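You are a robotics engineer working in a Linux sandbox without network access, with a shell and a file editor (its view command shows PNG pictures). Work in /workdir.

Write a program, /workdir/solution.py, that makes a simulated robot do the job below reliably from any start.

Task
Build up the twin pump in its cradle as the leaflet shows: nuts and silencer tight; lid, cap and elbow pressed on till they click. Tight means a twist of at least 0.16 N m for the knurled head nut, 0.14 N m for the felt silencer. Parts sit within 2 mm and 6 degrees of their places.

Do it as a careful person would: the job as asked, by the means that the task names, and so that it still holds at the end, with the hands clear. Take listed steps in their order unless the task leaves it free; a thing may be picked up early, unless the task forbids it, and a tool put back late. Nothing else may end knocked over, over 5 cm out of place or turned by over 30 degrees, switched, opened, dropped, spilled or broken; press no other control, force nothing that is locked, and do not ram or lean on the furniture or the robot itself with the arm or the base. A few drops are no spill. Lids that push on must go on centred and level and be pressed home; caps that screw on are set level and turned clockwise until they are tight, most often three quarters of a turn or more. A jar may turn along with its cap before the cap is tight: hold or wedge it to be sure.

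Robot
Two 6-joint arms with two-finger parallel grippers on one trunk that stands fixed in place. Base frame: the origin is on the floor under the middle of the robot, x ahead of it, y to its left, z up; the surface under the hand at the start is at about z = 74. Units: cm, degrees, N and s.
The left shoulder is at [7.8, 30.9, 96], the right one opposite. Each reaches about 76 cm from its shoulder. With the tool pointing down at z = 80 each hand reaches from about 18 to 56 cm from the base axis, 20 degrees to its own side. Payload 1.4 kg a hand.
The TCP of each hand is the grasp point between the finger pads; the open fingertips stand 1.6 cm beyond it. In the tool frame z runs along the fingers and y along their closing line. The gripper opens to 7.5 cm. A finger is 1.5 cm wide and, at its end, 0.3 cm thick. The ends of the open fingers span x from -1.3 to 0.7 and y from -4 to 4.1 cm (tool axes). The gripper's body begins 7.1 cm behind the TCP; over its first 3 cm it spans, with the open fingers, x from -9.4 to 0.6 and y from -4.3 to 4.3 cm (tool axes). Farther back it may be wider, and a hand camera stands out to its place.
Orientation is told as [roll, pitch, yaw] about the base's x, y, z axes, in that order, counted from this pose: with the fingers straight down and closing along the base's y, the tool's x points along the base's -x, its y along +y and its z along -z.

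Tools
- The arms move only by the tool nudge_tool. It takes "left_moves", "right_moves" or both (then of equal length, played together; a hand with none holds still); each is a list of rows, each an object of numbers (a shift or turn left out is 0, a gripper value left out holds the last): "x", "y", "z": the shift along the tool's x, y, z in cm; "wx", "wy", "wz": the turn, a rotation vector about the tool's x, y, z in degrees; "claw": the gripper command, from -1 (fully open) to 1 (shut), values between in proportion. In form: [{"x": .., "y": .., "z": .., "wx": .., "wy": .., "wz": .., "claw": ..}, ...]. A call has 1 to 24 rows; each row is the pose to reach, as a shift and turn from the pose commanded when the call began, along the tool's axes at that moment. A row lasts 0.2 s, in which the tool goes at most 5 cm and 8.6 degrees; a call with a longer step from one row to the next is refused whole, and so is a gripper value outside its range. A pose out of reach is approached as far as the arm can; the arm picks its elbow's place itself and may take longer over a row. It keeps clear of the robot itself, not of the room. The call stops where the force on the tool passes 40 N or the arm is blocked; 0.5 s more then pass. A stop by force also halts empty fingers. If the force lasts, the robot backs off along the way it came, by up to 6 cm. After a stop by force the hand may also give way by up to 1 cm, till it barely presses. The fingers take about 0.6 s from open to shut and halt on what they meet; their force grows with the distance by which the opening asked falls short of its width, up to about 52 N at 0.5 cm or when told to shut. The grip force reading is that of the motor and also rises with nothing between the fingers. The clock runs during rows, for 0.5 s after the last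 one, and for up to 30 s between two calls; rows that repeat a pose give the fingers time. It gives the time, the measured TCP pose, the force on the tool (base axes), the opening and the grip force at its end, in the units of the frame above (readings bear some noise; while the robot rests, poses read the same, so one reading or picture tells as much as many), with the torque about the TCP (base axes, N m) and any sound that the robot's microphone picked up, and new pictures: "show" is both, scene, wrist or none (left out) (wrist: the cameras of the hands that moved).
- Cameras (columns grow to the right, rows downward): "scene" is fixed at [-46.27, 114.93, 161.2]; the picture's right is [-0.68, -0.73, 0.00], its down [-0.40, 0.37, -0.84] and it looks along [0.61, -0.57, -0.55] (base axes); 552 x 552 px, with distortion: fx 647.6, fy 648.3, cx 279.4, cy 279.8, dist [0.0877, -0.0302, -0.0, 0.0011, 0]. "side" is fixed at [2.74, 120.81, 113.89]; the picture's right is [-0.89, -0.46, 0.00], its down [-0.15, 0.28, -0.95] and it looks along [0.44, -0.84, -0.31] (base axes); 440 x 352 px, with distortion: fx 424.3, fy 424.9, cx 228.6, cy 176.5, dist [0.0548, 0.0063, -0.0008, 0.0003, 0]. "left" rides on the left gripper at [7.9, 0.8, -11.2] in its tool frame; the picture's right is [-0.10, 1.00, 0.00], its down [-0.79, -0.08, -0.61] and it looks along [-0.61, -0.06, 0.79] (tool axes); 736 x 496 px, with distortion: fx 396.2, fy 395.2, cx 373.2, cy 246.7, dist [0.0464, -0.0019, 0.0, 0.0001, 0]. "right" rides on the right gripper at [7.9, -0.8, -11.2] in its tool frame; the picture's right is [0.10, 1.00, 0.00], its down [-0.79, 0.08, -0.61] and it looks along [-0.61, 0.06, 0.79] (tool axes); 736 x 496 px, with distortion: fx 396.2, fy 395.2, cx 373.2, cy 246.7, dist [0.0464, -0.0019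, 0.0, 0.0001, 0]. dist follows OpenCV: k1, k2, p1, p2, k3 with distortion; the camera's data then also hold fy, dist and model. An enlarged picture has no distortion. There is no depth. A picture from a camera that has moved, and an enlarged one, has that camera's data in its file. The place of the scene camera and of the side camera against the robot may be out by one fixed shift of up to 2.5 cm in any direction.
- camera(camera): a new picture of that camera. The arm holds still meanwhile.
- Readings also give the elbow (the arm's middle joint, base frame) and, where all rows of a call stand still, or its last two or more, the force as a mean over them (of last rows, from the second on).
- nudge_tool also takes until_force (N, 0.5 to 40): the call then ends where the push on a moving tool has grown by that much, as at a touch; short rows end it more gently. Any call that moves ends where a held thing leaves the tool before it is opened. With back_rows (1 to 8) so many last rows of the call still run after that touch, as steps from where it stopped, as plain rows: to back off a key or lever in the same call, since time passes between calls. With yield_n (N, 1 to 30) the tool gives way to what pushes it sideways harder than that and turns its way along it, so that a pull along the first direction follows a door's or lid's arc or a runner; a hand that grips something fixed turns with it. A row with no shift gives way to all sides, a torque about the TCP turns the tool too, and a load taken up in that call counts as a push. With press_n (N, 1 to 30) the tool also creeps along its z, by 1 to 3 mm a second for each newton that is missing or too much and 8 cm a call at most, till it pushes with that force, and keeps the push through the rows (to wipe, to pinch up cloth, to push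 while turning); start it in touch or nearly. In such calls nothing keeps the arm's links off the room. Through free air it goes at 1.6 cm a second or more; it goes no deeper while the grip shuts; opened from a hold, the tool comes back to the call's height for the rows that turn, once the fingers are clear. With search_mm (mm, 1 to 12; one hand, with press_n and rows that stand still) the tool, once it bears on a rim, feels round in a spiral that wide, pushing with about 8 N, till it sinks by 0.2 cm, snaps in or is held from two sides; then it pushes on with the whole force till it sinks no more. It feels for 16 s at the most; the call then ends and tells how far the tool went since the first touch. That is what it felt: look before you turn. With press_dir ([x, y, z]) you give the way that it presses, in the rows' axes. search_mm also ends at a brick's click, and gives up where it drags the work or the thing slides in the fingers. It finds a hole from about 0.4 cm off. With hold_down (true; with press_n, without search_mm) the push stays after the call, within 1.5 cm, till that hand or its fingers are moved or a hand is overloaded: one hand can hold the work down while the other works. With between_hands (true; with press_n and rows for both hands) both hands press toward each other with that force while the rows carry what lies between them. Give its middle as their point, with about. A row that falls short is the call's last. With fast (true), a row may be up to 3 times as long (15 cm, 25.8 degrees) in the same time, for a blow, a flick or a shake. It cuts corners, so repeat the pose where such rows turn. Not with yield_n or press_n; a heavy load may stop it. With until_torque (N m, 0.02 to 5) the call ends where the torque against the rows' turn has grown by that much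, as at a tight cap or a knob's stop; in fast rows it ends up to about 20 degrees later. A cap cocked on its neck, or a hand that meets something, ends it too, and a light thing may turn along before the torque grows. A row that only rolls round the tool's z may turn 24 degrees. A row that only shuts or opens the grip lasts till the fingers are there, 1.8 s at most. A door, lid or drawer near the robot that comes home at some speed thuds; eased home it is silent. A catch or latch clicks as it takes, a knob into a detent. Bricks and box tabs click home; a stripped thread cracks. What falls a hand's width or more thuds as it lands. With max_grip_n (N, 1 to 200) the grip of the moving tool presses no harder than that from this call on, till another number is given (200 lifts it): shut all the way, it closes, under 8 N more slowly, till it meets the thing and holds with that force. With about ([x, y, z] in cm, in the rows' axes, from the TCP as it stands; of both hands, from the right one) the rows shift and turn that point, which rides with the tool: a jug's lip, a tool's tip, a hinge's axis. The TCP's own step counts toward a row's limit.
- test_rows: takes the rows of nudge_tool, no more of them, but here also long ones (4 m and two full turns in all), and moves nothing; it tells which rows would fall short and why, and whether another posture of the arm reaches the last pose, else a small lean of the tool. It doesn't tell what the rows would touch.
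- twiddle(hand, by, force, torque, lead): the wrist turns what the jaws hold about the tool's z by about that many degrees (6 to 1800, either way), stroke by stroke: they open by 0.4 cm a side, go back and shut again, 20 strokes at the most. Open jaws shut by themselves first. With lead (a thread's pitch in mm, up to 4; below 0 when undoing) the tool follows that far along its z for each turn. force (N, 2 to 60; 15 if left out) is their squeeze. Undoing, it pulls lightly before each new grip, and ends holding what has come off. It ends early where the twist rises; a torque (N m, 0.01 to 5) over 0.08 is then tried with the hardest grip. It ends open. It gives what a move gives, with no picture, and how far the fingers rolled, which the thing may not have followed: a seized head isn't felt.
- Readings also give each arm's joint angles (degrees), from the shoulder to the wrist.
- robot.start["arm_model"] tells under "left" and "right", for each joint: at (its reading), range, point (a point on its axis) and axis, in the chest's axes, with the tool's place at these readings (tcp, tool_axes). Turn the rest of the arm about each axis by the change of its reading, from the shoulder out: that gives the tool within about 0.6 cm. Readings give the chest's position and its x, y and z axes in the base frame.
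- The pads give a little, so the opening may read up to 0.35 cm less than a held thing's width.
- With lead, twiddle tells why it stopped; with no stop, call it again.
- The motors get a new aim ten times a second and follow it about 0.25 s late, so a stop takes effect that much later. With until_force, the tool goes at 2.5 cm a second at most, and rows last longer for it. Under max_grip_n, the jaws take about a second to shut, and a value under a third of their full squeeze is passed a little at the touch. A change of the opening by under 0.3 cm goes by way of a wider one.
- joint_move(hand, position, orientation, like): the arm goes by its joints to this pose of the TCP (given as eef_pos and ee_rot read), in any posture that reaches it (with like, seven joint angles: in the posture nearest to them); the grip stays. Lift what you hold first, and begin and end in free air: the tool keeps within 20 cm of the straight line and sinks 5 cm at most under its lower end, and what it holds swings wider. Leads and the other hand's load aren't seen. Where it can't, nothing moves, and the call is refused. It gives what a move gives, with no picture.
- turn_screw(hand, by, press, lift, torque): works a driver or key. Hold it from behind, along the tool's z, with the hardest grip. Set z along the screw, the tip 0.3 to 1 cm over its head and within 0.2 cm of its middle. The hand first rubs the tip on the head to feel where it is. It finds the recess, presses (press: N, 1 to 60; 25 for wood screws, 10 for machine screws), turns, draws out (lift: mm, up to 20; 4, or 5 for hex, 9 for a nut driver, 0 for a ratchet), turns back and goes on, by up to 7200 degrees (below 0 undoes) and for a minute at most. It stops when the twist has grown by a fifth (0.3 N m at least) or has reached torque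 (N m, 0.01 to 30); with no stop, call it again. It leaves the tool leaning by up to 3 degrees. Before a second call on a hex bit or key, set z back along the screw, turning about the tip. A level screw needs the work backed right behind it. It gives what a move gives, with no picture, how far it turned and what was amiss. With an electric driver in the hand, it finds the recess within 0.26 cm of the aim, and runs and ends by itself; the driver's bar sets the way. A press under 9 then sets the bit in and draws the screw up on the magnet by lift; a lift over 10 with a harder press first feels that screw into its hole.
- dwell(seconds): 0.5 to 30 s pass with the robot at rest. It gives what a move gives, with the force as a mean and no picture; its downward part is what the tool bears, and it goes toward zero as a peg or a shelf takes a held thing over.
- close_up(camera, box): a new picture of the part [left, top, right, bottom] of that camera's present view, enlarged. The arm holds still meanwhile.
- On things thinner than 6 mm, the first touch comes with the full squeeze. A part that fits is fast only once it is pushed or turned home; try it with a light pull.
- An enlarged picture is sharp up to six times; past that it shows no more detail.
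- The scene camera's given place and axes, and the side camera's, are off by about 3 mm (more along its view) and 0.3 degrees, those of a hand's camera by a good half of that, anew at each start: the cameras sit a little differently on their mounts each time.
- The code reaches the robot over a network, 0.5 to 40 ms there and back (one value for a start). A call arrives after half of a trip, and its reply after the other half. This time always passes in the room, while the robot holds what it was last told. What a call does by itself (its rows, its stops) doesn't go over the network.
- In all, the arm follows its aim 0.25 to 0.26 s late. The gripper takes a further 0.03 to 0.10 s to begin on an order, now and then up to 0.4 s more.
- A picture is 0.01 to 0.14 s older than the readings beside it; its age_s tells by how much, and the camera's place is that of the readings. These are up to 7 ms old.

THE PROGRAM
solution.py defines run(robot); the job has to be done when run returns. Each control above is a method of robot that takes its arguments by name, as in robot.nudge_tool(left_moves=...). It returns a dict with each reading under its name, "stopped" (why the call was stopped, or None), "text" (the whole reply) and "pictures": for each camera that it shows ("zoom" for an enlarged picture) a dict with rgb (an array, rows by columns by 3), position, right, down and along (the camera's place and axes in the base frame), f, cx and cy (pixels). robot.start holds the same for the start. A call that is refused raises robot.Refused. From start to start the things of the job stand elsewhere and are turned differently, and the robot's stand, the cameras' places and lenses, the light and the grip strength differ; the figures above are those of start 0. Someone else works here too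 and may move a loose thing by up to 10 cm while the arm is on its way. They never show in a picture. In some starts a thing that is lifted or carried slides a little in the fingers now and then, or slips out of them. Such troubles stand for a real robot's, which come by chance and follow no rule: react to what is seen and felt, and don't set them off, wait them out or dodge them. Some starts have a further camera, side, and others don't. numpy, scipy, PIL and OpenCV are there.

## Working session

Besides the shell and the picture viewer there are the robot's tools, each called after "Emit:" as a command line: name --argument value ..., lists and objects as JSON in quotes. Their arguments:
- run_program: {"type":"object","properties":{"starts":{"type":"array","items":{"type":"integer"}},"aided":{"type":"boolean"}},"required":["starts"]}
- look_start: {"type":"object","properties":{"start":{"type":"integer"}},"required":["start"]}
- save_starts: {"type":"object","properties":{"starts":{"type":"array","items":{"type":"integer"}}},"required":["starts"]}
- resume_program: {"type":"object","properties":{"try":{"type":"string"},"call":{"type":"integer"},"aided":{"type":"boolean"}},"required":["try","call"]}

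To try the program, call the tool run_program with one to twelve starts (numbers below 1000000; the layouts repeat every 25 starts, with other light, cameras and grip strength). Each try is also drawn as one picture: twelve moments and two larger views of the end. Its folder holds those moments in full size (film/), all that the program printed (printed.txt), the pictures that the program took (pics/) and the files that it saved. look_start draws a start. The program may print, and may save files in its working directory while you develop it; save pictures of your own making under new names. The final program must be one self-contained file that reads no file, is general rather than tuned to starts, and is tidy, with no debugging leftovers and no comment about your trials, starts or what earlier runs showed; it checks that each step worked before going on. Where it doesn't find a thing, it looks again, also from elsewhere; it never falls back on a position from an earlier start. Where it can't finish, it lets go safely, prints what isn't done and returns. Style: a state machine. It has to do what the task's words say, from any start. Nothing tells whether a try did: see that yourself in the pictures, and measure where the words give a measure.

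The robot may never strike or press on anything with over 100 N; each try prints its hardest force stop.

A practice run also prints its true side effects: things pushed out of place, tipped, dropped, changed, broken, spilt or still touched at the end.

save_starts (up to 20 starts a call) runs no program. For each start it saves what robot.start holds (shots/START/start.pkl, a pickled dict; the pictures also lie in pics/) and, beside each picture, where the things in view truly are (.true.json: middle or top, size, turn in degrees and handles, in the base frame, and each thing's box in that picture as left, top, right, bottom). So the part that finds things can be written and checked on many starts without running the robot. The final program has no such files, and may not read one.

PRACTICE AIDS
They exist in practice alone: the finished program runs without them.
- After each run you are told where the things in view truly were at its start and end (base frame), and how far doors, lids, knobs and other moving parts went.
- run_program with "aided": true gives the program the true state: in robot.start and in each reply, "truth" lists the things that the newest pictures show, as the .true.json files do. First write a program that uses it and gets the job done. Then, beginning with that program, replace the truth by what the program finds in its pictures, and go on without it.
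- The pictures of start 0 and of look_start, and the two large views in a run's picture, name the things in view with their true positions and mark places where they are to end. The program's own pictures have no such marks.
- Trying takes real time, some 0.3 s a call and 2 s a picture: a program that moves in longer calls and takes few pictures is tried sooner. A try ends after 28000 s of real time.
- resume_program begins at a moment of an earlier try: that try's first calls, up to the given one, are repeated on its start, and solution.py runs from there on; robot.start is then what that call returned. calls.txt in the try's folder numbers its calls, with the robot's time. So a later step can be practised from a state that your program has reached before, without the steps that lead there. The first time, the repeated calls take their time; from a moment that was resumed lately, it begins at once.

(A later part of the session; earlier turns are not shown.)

```bash
cd /workdir && cat solution.py && cat dev.py && wc -l src/*.py && ls runs | tail -20
```

```text
import sys; sys.path[:0]=['/workdir/scratch','/workdir']
from dev import *
def run(robot):
    dev_run(robot,until=lambda job:len(job.bench.fitted)>=2)
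"""dev wrapper: logs, checkpoints, overlays. solution.py = `from dev import *` + settings while developing"""
from load import *
import load, traceback, io
class Tap:
    def __init__(s,robot,count=0): s.r=robot; s.start=robot.start; s.Refused=robot.Refused; s.n=count; s.t=robot.start['time_s']; s.texts=open('texts.txt','w'); s.truth=None
    def __getattr__(s,name):
        def f(**kw):
            try: o=getattr(s.r,name)(**kw)
            finally: s.n+=1
            s.t=o.get('time_s',s.t); s.truth=o.get('truth') or s.truth
            if name not in('camera','close_up'): s.texts.write('#%d %s %s\n%s\n'%(s.n,name,{k:(len(v) if 'moves' in k else v) for k,v in kw.items()},o['text'])); s.texts.flush()
            return o
        return f
TAP=[None]; LOG=[None]
def log(*a):
    LOG[0].write('%4d %6.1f '%(TAP[0].n,TAP[0].t)+' '.join(np.array2string(x,precision=2,suppress_small=True,max_line_width=200) if isinstance(x,np.ndarray) else '%.2f'%x if isinstance(x,float) else str(x) for x in a)+'\n'); LOG[0].flush()
class P(pickle.Pickler):
    def persistent_id(s,o):
        if isinstance(o,Tap): return 'robot'
        if isinstance(o,Kind): return 'kind:'+o.name
        if o is load.HOLDER: return 'HOLDER'
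        if o is load.STAND: return 'STAND'
class U(pickle.Unpickler):
    def persistent_load(s,i): return TAP[0] if i=='robot' else [k for k in KINDS if k.name==i[5:]][0] if i.startswith('kind') else getattr(load,i)
def wrapm(cls,name,after):
    old=getattr(cls,name)
    def new(s,*a,**k):
        r=old(s,*a,**k); after(s,r,*a,**k); return r
    setattr(cls,name,new)
NAMES={id(k.shape):k.name for k in KINDS}; QUIET=[0]
def fit_log(f,r,*a,**k):
    if QUIET[0] or not TAP[0]: return
    n=NAMES.get(id(f.shape),'pump' if len(f.shape.solids)>5 else 'other'); log('   fit',n,f.score,f.count,f.offset)
    os.makedirs('ov',exist_ok=True); cv2.imwrite('ov/%04d_%s.jpg'%(TAP[0].n,n.replace(' ','_')),overlay(f)[...,::-1],[1,85])
wrapm(Fit,'run',fit_log)
_scan=Bench.scan
def scan(s,*a):
    QUIET[0]=1
    try: _scan(s,*a)
    finally: QUIET[0]=0
    if TAP[0]: log('   scan',len(s.loose))
Bench.scan=scan
wrapm(Arm,'settle',lambda s,r,goal,point=(0,0,0),*a,**k: log('   settle',r,s.miss(goal,point)))
wrapm(Arm,'grip',lambda s,r,w,*a,**k: log('   grip',float(w),'->',s.width,r[s.side+'_finger_force']))
def rel(s):
    if s.part is None: return (s.tool@[0,0,1.5,1])[:3]
    T=inverse(s.gauge.pump)@s.tool@s.hold; return np.r_[T[:3,3],turn_of(T@pose(yaw=-yaw_of(T)))[:2],yaw_of(T)]
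wrapm(Hand,'sink',lambda s,r,d,*a: log('   sink',float(d),float(r),rel(s),s.force,s.clicks))
wrapm(Arm,'bear',lambda s,r,f,*a: log('   bear',f,rel(s),s.force,s.clicks))
def st(h,tag):
    r=h.reply; T=inverse(h.gauge.pump)@h.tool
    lag=h.aim-h.joints-h.sag; J=h.rates(h.TIPS); Jm=np.r_[J[:3]*np.degrees(1)/100,J[3:]]
    W=np.linalg.solve(Jm.T,lag*h.STIFFNESS)
    log(tag,(T@[0,0,1.5,1])[:3],'yaw %.1f'%(yaw_of(T@pose(rotation=DOWNWARD))),'lag',lag,'W',W[[0,1,2,5]],'tq %.2f'%r[h.side+'_ft_torque'][2],'F',h.force,'w %.2f'%h.width,(r['stopped'] or '')[:60],r['text'].partition('heard:')[2][:20].split('\n')[0])
wrapm(Hand,'swing',lambda s,r,*a,**k: st(s,'   swing'))
wrapm(Hand,'see_hold',lambda s,r,*a: log('   hold',step_of(inverse(s.grasp.hold)@s.hold)))
_creep=Arm.creep
def creep(s,goal,point,scales,*a,**k):
    m=s.miss(goal,point); ch=s.best_change(m,point,scales); j=s.joints.copy(); a0=s.aim.copy(); _creep(s,goal,point,scales,*a,**k)
    with open('creep.txt','a') as f: f.write(json.dumps([TAP[0].n,s.side]+[x.round(3).tolist() for x in (m,ch,j,a0,s.aim,s.joints,s.miss(goal,point))])+'\n')
Arm.creep=creep
wrapm(Hand,'see_part',lambda s,r,p,d: log('   see',r,p.place,yaw_of(p.pose),'tips',carry(s.tool,s.TIPS)) if d==0.5 or not r else None)
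wrapm(Hand,'see_seated',lambda s,r,p,*a: log('   seated',r,p.place,tilt_of(p.pose)))
def describe(job):
    p=job.plan
    if job.state=='approach' and p: return '%s %s at %s tilt %s cost %.1f -> %s'%(p.hand.side,p.part.kind.name,p.part.place[:2].round(1),p.grasp.tilt if p.grasp else '',p.cost,'seat' if p.then=='bring' else 'drag %s dip %.1f'%(p.target[:2].round(1),p.grasp.depth) if p.then=='drag' else p.target[:2,3].round(1))
    return ''
class Bug(Exception): pass
def log_truth(job):
    T=TAP[0].truth; T=T.get('things',T) if isinstance(T,dict) else T
    if T: json.dump(T,open('ck/%d.truth.json'%TAP[0].n,'w'),default=lambda x:np.asarray(x).tolist())
def retest(job,plan):
    log('RETEST'); keep=job.plan; job.plan=plan; job.bench.fitted.remove(plan.part)
    try: job.screw(); job.fitter.see_seated(plan.part)
    except Trouble as t: log('RETEST failed',t); job.fitter.back_off()
    job.bench.fitted.append(plan.part); job.plan=keep; log('RETEST end')
RETEST=[False]
def dev_run(robot,resume=None,setup=None,until=None):
    """resume=(try folder, call)"""
    TAP[0]=Tap(robot,resume[1] if resume else 0); LOG[0]=open('log.txt','w'); os.makedirs('ck',exist_ok=True)
    if resume:
        job=U(open('/workdir/runs/%s/ck/%d.pkl'%resume,'rb')).load()
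    else: job=Job(TAP[0])
    if setup: setup(job)
    t0=time.process_time(); nuts=[]
    while job.state:
        for h in job.hands: h.lens._slopes=h.lens._distances=h.lens._colours=None; h.lens.rgb=None; h.reply={k:v for k,v in h.reply.items() if k!='pictures'}
        P(open('ck/%d.pkl'%TAP[0].n,'wb')).dump(job)
        if until and until(job): break
        log(job.state.upper(),job.steps[0].kind.name if job.steps else '',describe(job),'cpu %.0f'%(time.process_time()-t0))
        n=len(job.bench.fitted)
        job.mishaps=(Trouble,robot.Refused,Bug)
        try: job.advance()
        except Exception:
            traceback.print_exc(limit=-3); log(traceback.format_exc()); job.troubles+=3; job.broken_off=job.state; job.state='recover' if job.troubles<=8 and job.state!='give_up' else None
        if job.state in('recover','give_up'): log('TROUBLE',job.broken_off)
        if len(job.bench.fitted)>n: p=job.bench.fitted[-1]; log('FITTED',p.kind.name,np.r_[p.place,turn_of(p.pose@pose(yaw=-yaw_of(p.pose)))[:2],yaw_of(p.pose)]); log_truth(job)
        if len(job.bench.fitted)>n and p.kind is NUT:
            nuts.append(job.plan)
            if RETEST[0] and len(nuts)%2==0: retest(job,nuts[-2])
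    print('fitted',len(job.bench.fitted),'pump',job.bench.gauge.pump[:3,3] if job.bench.leaflets is not None else '')
    return job
   117 src/a_base.py
   409 src/b_vision.py
   173 src/c_parts.py
   186 src/c_parts_kinds.py
   375 src/d_arm.py
    97 src/e_route.py
   198 src/f_bench.py
   463 src/g_hand.py
   506 src/h_job.py
  2524 total
021_start21
021_start3
021_start6
022_start2
023_start13
023_start17
023_start3
023_start6
024_start2
025_start16
025_start17
025_start2
025_start6
025_start8
026_start13
026_start16
026_start17
026_start2
026_start6
026_start8
```

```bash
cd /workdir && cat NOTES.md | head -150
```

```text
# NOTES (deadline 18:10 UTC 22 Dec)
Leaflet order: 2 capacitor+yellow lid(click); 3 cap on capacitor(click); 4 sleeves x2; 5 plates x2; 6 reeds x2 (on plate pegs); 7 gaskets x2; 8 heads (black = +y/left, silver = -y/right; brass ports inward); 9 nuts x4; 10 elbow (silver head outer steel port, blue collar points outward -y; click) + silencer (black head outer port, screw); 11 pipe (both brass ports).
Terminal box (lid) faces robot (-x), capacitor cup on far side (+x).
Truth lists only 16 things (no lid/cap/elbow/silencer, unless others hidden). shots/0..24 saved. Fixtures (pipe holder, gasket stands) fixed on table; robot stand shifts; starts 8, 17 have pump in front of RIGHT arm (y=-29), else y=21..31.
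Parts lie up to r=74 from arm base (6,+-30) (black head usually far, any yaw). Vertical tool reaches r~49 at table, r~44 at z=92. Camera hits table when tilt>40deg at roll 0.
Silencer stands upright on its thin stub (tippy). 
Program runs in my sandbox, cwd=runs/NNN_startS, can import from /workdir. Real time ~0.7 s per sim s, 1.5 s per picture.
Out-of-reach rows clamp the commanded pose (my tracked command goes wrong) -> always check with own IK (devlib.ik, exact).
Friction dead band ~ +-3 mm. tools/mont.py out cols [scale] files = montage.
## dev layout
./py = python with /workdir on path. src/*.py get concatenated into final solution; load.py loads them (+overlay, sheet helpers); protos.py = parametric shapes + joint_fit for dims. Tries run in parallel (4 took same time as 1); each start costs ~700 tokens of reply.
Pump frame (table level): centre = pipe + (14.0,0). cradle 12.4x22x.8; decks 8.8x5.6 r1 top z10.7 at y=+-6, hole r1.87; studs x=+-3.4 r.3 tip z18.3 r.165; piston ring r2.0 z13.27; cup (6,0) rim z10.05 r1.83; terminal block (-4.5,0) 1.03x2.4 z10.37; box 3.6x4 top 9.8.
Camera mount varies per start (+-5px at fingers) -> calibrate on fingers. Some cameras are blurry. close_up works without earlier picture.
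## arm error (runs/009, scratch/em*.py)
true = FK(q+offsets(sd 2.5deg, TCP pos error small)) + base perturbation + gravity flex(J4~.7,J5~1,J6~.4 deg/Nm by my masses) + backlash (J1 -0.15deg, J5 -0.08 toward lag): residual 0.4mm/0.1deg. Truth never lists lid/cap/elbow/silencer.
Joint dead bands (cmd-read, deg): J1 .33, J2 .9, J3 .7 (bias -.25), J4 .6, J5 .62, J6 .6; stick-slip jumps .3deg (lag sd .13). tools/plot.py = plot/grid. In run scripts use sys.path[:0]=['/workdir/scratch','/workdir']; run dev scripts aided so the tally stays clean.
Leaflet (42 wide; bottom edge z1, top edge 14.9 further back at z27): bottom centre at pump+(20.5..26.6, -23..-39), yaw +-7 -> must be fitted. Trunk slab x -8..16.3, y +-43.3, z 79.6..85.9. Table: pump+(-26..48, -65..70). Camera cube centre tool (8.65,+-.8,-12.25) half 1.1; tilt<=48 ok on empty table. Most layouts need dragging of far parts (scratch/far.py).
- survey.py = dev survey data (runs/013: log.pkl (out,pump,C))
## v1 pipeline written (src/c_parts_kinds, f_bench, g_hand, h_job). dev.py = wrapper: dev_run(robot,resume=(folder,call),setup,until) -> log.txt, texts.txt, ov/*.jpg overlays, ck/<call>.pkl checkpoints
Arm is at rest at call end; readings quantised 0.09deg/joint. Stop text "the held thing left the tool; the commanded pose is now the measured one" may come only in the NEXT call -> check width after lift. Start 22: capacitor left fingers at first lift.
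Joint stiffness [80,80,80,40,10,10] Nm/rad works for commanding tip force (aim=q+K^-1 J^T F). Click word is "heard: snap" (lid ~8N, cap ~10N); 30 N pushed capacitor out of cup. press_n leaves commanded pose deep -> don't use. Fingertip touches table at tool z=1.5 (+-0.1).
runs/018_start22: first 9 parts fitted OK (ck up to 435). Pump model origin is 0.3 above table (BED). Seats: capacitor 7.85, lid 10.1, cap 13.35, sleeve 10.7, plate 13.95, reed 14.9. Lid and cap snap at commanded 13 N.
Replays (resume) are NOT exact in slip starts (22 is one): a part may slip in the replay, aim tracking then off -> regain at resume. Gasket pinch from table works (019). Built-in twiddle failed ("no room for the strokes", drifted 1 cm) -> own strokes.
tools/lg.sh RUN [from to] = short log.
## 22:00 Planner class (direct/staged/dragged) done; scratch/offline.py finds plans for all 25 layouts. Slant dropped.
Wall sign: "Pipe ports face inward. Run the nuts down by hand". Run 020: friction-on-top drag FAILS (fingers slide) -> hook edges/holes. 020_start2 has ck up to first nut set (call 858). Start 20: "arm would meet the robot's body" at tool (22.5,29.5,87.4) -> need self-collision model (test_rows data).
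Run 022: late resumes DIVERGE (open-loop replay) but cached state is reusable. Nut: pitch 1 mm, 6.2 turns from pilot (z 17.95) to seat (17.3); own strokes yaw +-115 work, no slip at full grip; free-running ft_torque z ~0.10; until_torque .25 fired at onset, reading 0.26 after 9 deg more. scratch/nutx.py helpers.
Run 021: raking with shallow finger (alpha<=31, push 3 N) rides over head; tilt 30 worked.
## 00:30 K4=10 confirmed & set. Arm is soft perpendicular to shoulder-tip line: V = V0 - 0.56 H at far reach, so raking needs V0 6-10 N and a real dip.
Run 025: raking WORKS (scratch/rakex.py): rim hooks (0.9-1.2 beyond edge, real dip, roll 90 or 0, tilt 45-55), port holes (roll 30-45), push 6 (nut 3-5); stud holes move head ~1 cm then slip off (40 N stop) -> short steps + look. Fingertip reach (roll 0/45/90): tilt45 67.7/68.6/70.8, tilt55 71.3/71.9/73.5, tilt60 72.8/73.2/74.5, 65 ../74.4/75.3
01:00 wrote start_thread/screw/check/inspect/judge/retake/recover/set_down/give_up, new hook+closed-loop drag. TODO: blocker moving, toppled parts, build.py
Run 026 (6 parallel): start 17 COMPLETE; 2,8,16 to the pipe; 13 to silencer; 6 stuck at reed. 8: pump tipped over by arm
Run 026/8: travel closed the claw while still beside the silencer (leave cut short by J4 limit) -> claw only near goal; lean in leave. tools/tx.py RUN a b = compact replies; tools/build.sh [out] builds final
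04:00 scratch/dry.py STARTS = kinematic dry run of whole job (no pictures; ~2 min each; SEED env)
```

Emit:
run_program --starts '[102]' --aided true

```text
start 102: the program ran to its end; ended at 241 s after 190 calls; force stops 0; side effects: none; picture: runs/027_start102/film.png
truly, at the start (base frame, cm): twin cylinder sleeve middle [60.2, 43.5, 75.6], turned 71.0 degrees; pegged valve plate middle [61.8, 26.3, 74.8], turned 43.0 degrees; reed valve middle [24.1, 63.9, 74.4], turned 94.0 degrees; head gasket middle [40.5, 63.0, 75.8], turned -90.0 degrees; black intake head middle [49.4, 49.6, 75.1], turned 129.0 degrees; twin cylinder sleeve middle [60.7, 11.4, 75.6], turned -19.0 degrees; pegged valve plate middle [41.0, 2.5, 74.8], turned -96.0 degrees; reed valve middle [26.6, 7.2, 74.4], turned 57.0 degrees; head gasket middle [57.0, -21.0, 75.8], turned -90.0 degrees; silver outlet head middle [26.8, -19.9, 75.1], turned 62.0 degrees; copper link pipe middle [29.0, 21.0, 76.4], turned -90.0 degrees; twin pump capacitor middle [63.1, 62.2, 77.6], turned 97.0 degrees; knurled head nut middle [31.8, 34.2, 74.7], turned 147.0 degrees; knurled head nut middle [54.1, 60.6, 74.7], turned 68.0 degrees; knurled head nut middle [57.6, 0.5, 74.7], turned -123.0 degrees; knurled head nut middle [47.7, -6.4, 74.7], turned 75.0 degrees
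truly, at the end (base frame, cm): twin cylinder sleeve middle [60.2, 43.5, 75.6], turned 71.0 degrees; pegged valve plate middle [61.8, 26.3, 74.8], turned 43.0 degrees; reed valve middle [24.1, 63.9, 74.4], turned 94.0 degrees; head gasket middle [40.5, 63.0, 75.8], turned -90.0 degrees; black intake head middle [49.4, 49.6, 75.1], turned 129.0 degrees; twin cylinder sleeve middle [60.7, 11.4, 75.6], turned -19.0 degrees; pegged valve plate middle [41.0, 2.5, 74.8], turned -96.0 degrees; reed valve middle [26.6, 7.2, 74.4], turned 57.0 degrees; head gasket middle [57.0, -21.0, 75.8], turned -90.0 degrees; silver outlet head middle [26.8, -19.9, 75.1], turned 62.0 degrees; copper link pipe middle [29.0, 21.0, 76.4], turned -90.0 degrees; twin pump capacitor middle [49.0, 21.0, 85.7], turned 52.0 degrees; knurled head nut middle [31.8, 34.2, 74.7], turned 147.0 degrees; knurled head nut middle [54.1, 60.6, 74.7], turned 68.0 degrees; knurled head nut middle [57.6, 0.5, 74.7], turned -123.0 degrees; knurled head nut middle [47.7, -6.4, 74.7], turned 75.0 degrees
fitted 2 pump [43.36 20.73 74.29]
```

```bash
cd /workdir && cat runs/027_start102/log.txt | grep -v "fit " | head -100; cat runs/027_start102/printed.txt | tail
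```

```text
   0    0.0 PREPARE capacitor  cpu 0
   4    5.3    grip 2.60 -> 2.64 0.10
   6    6.8    grip 7.50 -> 7.48 0.00
  11   13.6    grip 2.60 -> 2.58 0.00
  13   15.3    grip 7.50 -> 7.49 0.10
  14   15.3 FIND_PUMP capacitor  cpu 1
  14   15.3 CALIBRATE capacitor  cpu 1
  29   48.5 SURVEY capacitor  cpu 4
  31   53.4    scan 6
  34   61.4    scan 9
  37   70.4    scan 10
  40   78.6    scan 17
  42   82.0    scan 19
  44   85.5    scan 20
  44   85.5 CHOOSE capacitor  cpu 12
  44   85.5 APPROACH capacitor left capacitor at [63.9 61.9] tilt 45 cost 2.0 -> [53.5 38.8] cpu 13
  45   88.3    grip 4.50 -> 4.48 0.00
  47   91.3 TAKE capacitor  cpu 14
  54   98.2    settle False [-0.05 -0.13  0.    0.01  0.2  -0.19]
  57  100.3    settle False [-0.04 -0.2  -0.17 -0.36  0.23  0.02]
  58  101.2    grip 3.50 -> 3.51 0.10
  59  102.2    grip 0.00 -> 2.88 53.20
  60  104.3 STAGE capacitor  cpu 14
  63  108.4    hold [-0.17 -0.09 -0.12 -1.    2.16  0.04]
  65  110.0    settle True [ 0.19  0.01  0.   -0.05  0.07  0.05]
  66  110.7    sink 0.36 0.46 [ 9.98 17.92 -0.15 -0.06  0.1  14.8 ] [-3.  -0.2  2.5] 0
  67  111.4    sink 0.15 -0.02 [ 9.98 17.88 -0.12 -0.02  0.1  14.94] [-1.1  0.5  2.5] 0
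  68  112.1    sink 0.15 0.01 [ 9.98 17.88 -0.13 -0.02  0.1  14.94] [-0.9 -0.2  0.7] 0
  69  113.0    bear [-0. -0. -2.] [ 9.87 17.89 -0.2  -0.02  0.3  14.86] [1.8 1.1 1.7] 0
  70  113.9    bear [0. 0. 0.] [ 9.9  17.92 -0.18 -0.09  0.24 14.9 ] [-0.8  1.3 -0.9] 0
  71  115.0    grip 3.60 -> 3.58 0.10
  72  116.0    grip 4.50 -> 4.47 0.10
  73  117.7 CHOOSE capacitor  cpu 15
  73  117.7 APPROACH capacitor left capacitor at [53.2 38.7] tilt 10 cost 0.4 -> seat cpu 15
  75  120.7 TAKE capacitor  cpu 15
  80  125.8    settle True [ 0.01 -0.04  0.14  0.04 -0.12  0.23]
  83  128.0    settle False [ 0.06 -0.04  0.17 -0.1  -0.14 -0.03]
  84  128.9    grip 3.50 -> 3.49 0.10
  85  129.8    grip 0.00 -> 2.91 53.00
  86  132.0 BRING capacitor  cpu 16
  88  134.4    hold [ 0.05 -0.05  0.01 -0.59 -0.21 -0.  ]
  88  134.4 INSERT capacitor  cpu 16
  89  135.5    settle True [ 0.03 -0.13  0.37  0.09  0.12  0.05]
  95  140.2    settle True [-0.04 -0.05  0.01 -0.11  0.12 -0.13]
  96  140.2    hold [ 0.09 -0.04 -0.01 -0.5  -0.34 -0.  ]
  96  140.2    settle True [-0.04  0.01  0.07 -0.11  0.14 -0.13]
  97  141.3    sink 0.25 0.14 [  6.03  -0.06  10.4    0.13  -0.1  -14.89] [-6.2  1.8 -0.3] 0
  98  142.0    sink 0.25 0.32 [  5.97   0.07  10.07   0.47   0.32 -14.99] [-9.3  2.6 -1.1] 0
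  99  142.7    sink 0.25 0.25 [  6.07   0.03   9.82   0.57   0.29 -15.1 ] [-5.4  1.1  0.1] 0
 100  143.4    sink 0.25 0.01 [  6.07   0.     9.81   0.57   0.29 -15.11] [-2.7  1.   0.8] 0
 101  144.2    sink 0.25 0.01 [  6.07  -0.01   9.8    0.57   0.29 -15.12] [-0.8  0.4  2.5] 0
 102  145.1    bear [-0. -0. -5.] [  5.97   0.09   9.16   0.45   0.85 -14.93] [0.4 0.6 1.6] 0
 103  146.0    bear [0. 0. 0.] [  6.03  -0.06   9.15   0.48   0.69 -15.04] [ 5.4 -1.6  0.5] 0
 104  146.7    sink 0.60 0.47 [  6.03  -0.06   8.68   0.44   0.59 -15.04] [ 4.9 -0.9  3.2] 0
 105  147.4    sink 0.60 0.57 [  6.05   0.06   8.12   0.5    0.35 -14.99] [11.2 -1.8  1.1] 0
 106  148.2    sink 0.39 0.20 [  6.06   0.07   7.92   0.37   0.36 -14.99] [0.  0.3 3.5] 0
 107  148.9    sink 0.20 0.01 [  6.06   0.09   7.91   0.37   0.36 -14.98] [1.7 0.8 4.2] 0
 108  149.8    bear [-0. -0. -5.] [  6.03   0.03   7.89   0.4    0.45 -15.02] [-5.3  1.9  2.8] 0
 109  150.7    bear [-0. -0. -7.] [  6.03   0.04   7.88   0.39   0.46 -15.01] [ 5.7 -1.6  7.9] 0
 110  151.7    bear [0. 0. 0.] [  6.03  -0.09   7.96   0.51   0.35 -15.16] [ 7.7 -0.3  1.3] 0
 110  151.7 RELEASE capacitor  cpu 17
 111  153.2    grip 3.60 -> 3.56 0.00
 112  155.6 CHECK capacitor  cpu 17
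 113  156.5    grip 6.00 -> 5.97 0.10
 114  156.5    seated True [6.06 0.03 7.96] 0.13
 114  156.5 FITTED capacitor [  6.06   0.03   7.96  -0.11  -0.07 -15.  ]
 114  156.5 CHOOSE lid  cpu 17
 114  156.5 APPROACH lid right lid at [ 45.3 -13. ] tilt 0 cost 1.3 -> [31.5 -5.2] cpu 19
 116  162.9    grip 4.90 -> 4.84 0.10
 118  166.7 TAKE lid  cpu 20
 125  173.0    settle False [ 0.11  0.19  0.04  0.47 -0.94  0.38]
 126  173.7    settle True [ 0.04 -0.04 -0.02 -0.37 -0.8  -0.08]
 127  174.6    grip 3.90 -> 3.87 0.10
 128  175.5    grip 0.00 -> 3.32 52.90
 129  177.7 STAGE lid  cpu 20
 132  181.2    hold [-0.01  0.06  0.08  0.64 -0.34 -0.08]
 133  182.1    settle True [ 0.17  0.21  0.07  0.42 -0.57  0.15]
 134  182.8    sink 0.32 0.26 [-12.07 -26.04  -0.    -0.36   0.31 -40.18] [-0.9 -0.8  1.6] 0
 135  183.5    sink 0.17 0.17 [-12.01 -26.01  -0.17  -0.36   0.31 -40.18] [-0.7 -0.8  2.5] 0
 136  184.2    sink 0.15 -0.01 [-12.02 -26.01  -0.16  -0.3    0.38 -40.24] [-0.4 -1.   1.9] 0
 137  184.9    sink 0.15 0.01 [-12.02 -26.01  -0.17  -0.3    0.38 -40.24] [ 0.  -0.7  2.5] 0
 138  185.8    bear [-0. -0. -2.] [-12.   -25.95  -0.15  -0.25   0.29 -40.22] [-0.9 -2.7  2.1] 0
 139  186.8    bear [0. 0. 0.] [-12.02 -26.04  -0.12  -0.36   0.36 -40.21] [-2.  -3.  -0.5] 0
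 140  187.9    grip 4.00 -> 4.02 0.20
 141  188.8    grip 4.90 -> 4.92 0.00
 142  190.6 CHOOSE lid  cpu 20
 142  190.6 APPROACH lid left lid at [31.4 -5.3] tilt 0 cost 1.2 -> seat cpu 21
 144  195.9    grip 5.50 -> 5.45 0.00
 146  200.5 TAKE lid  cpu 21
 152  205.9    settle True [ 0.03 -0.01  0.17 -0.21  0.01 -0.05]
 155  208.1    settle False [-0.11  0.13 -0.06  0.2   0.45 -0.12]
 156  208.8    grip 4.50 -> 4.46 0.10
 157  210.2    grip 0.00 -> 3.90 53.20
 158  212.3 BRING lid  cpu 22
 160  216.4    hold [-0.15  0.   -0.02  0.01  0.6  -0.14]
 160  216.4 INSERT lid  cpu 22
 162  218.1    settle True [ 0.1  -0.05  0.1  -0.34 -0.55 -0.12]
 169  223.5    settle False [-0.03 -0.09  0.04 -0.5   0.04  0.01]
 170  223.5    hold [-0.14  0.   -0.01 -0.09 -0.27 -0.13]
 174  226.7    settle True [ 0.01 -0.05  0.24 -0.04  0.54 -0.06]
fitted 2 pump [43.36 20.73 74.29]
```

```bash
cd /workdir && (set -m; nohup tools/mon.sh > mon.txt 2>&1 &) ; sleep 2; cat mon.txt
```

```text
03:38:19 358 3628 load 0.12 rss 14 
```

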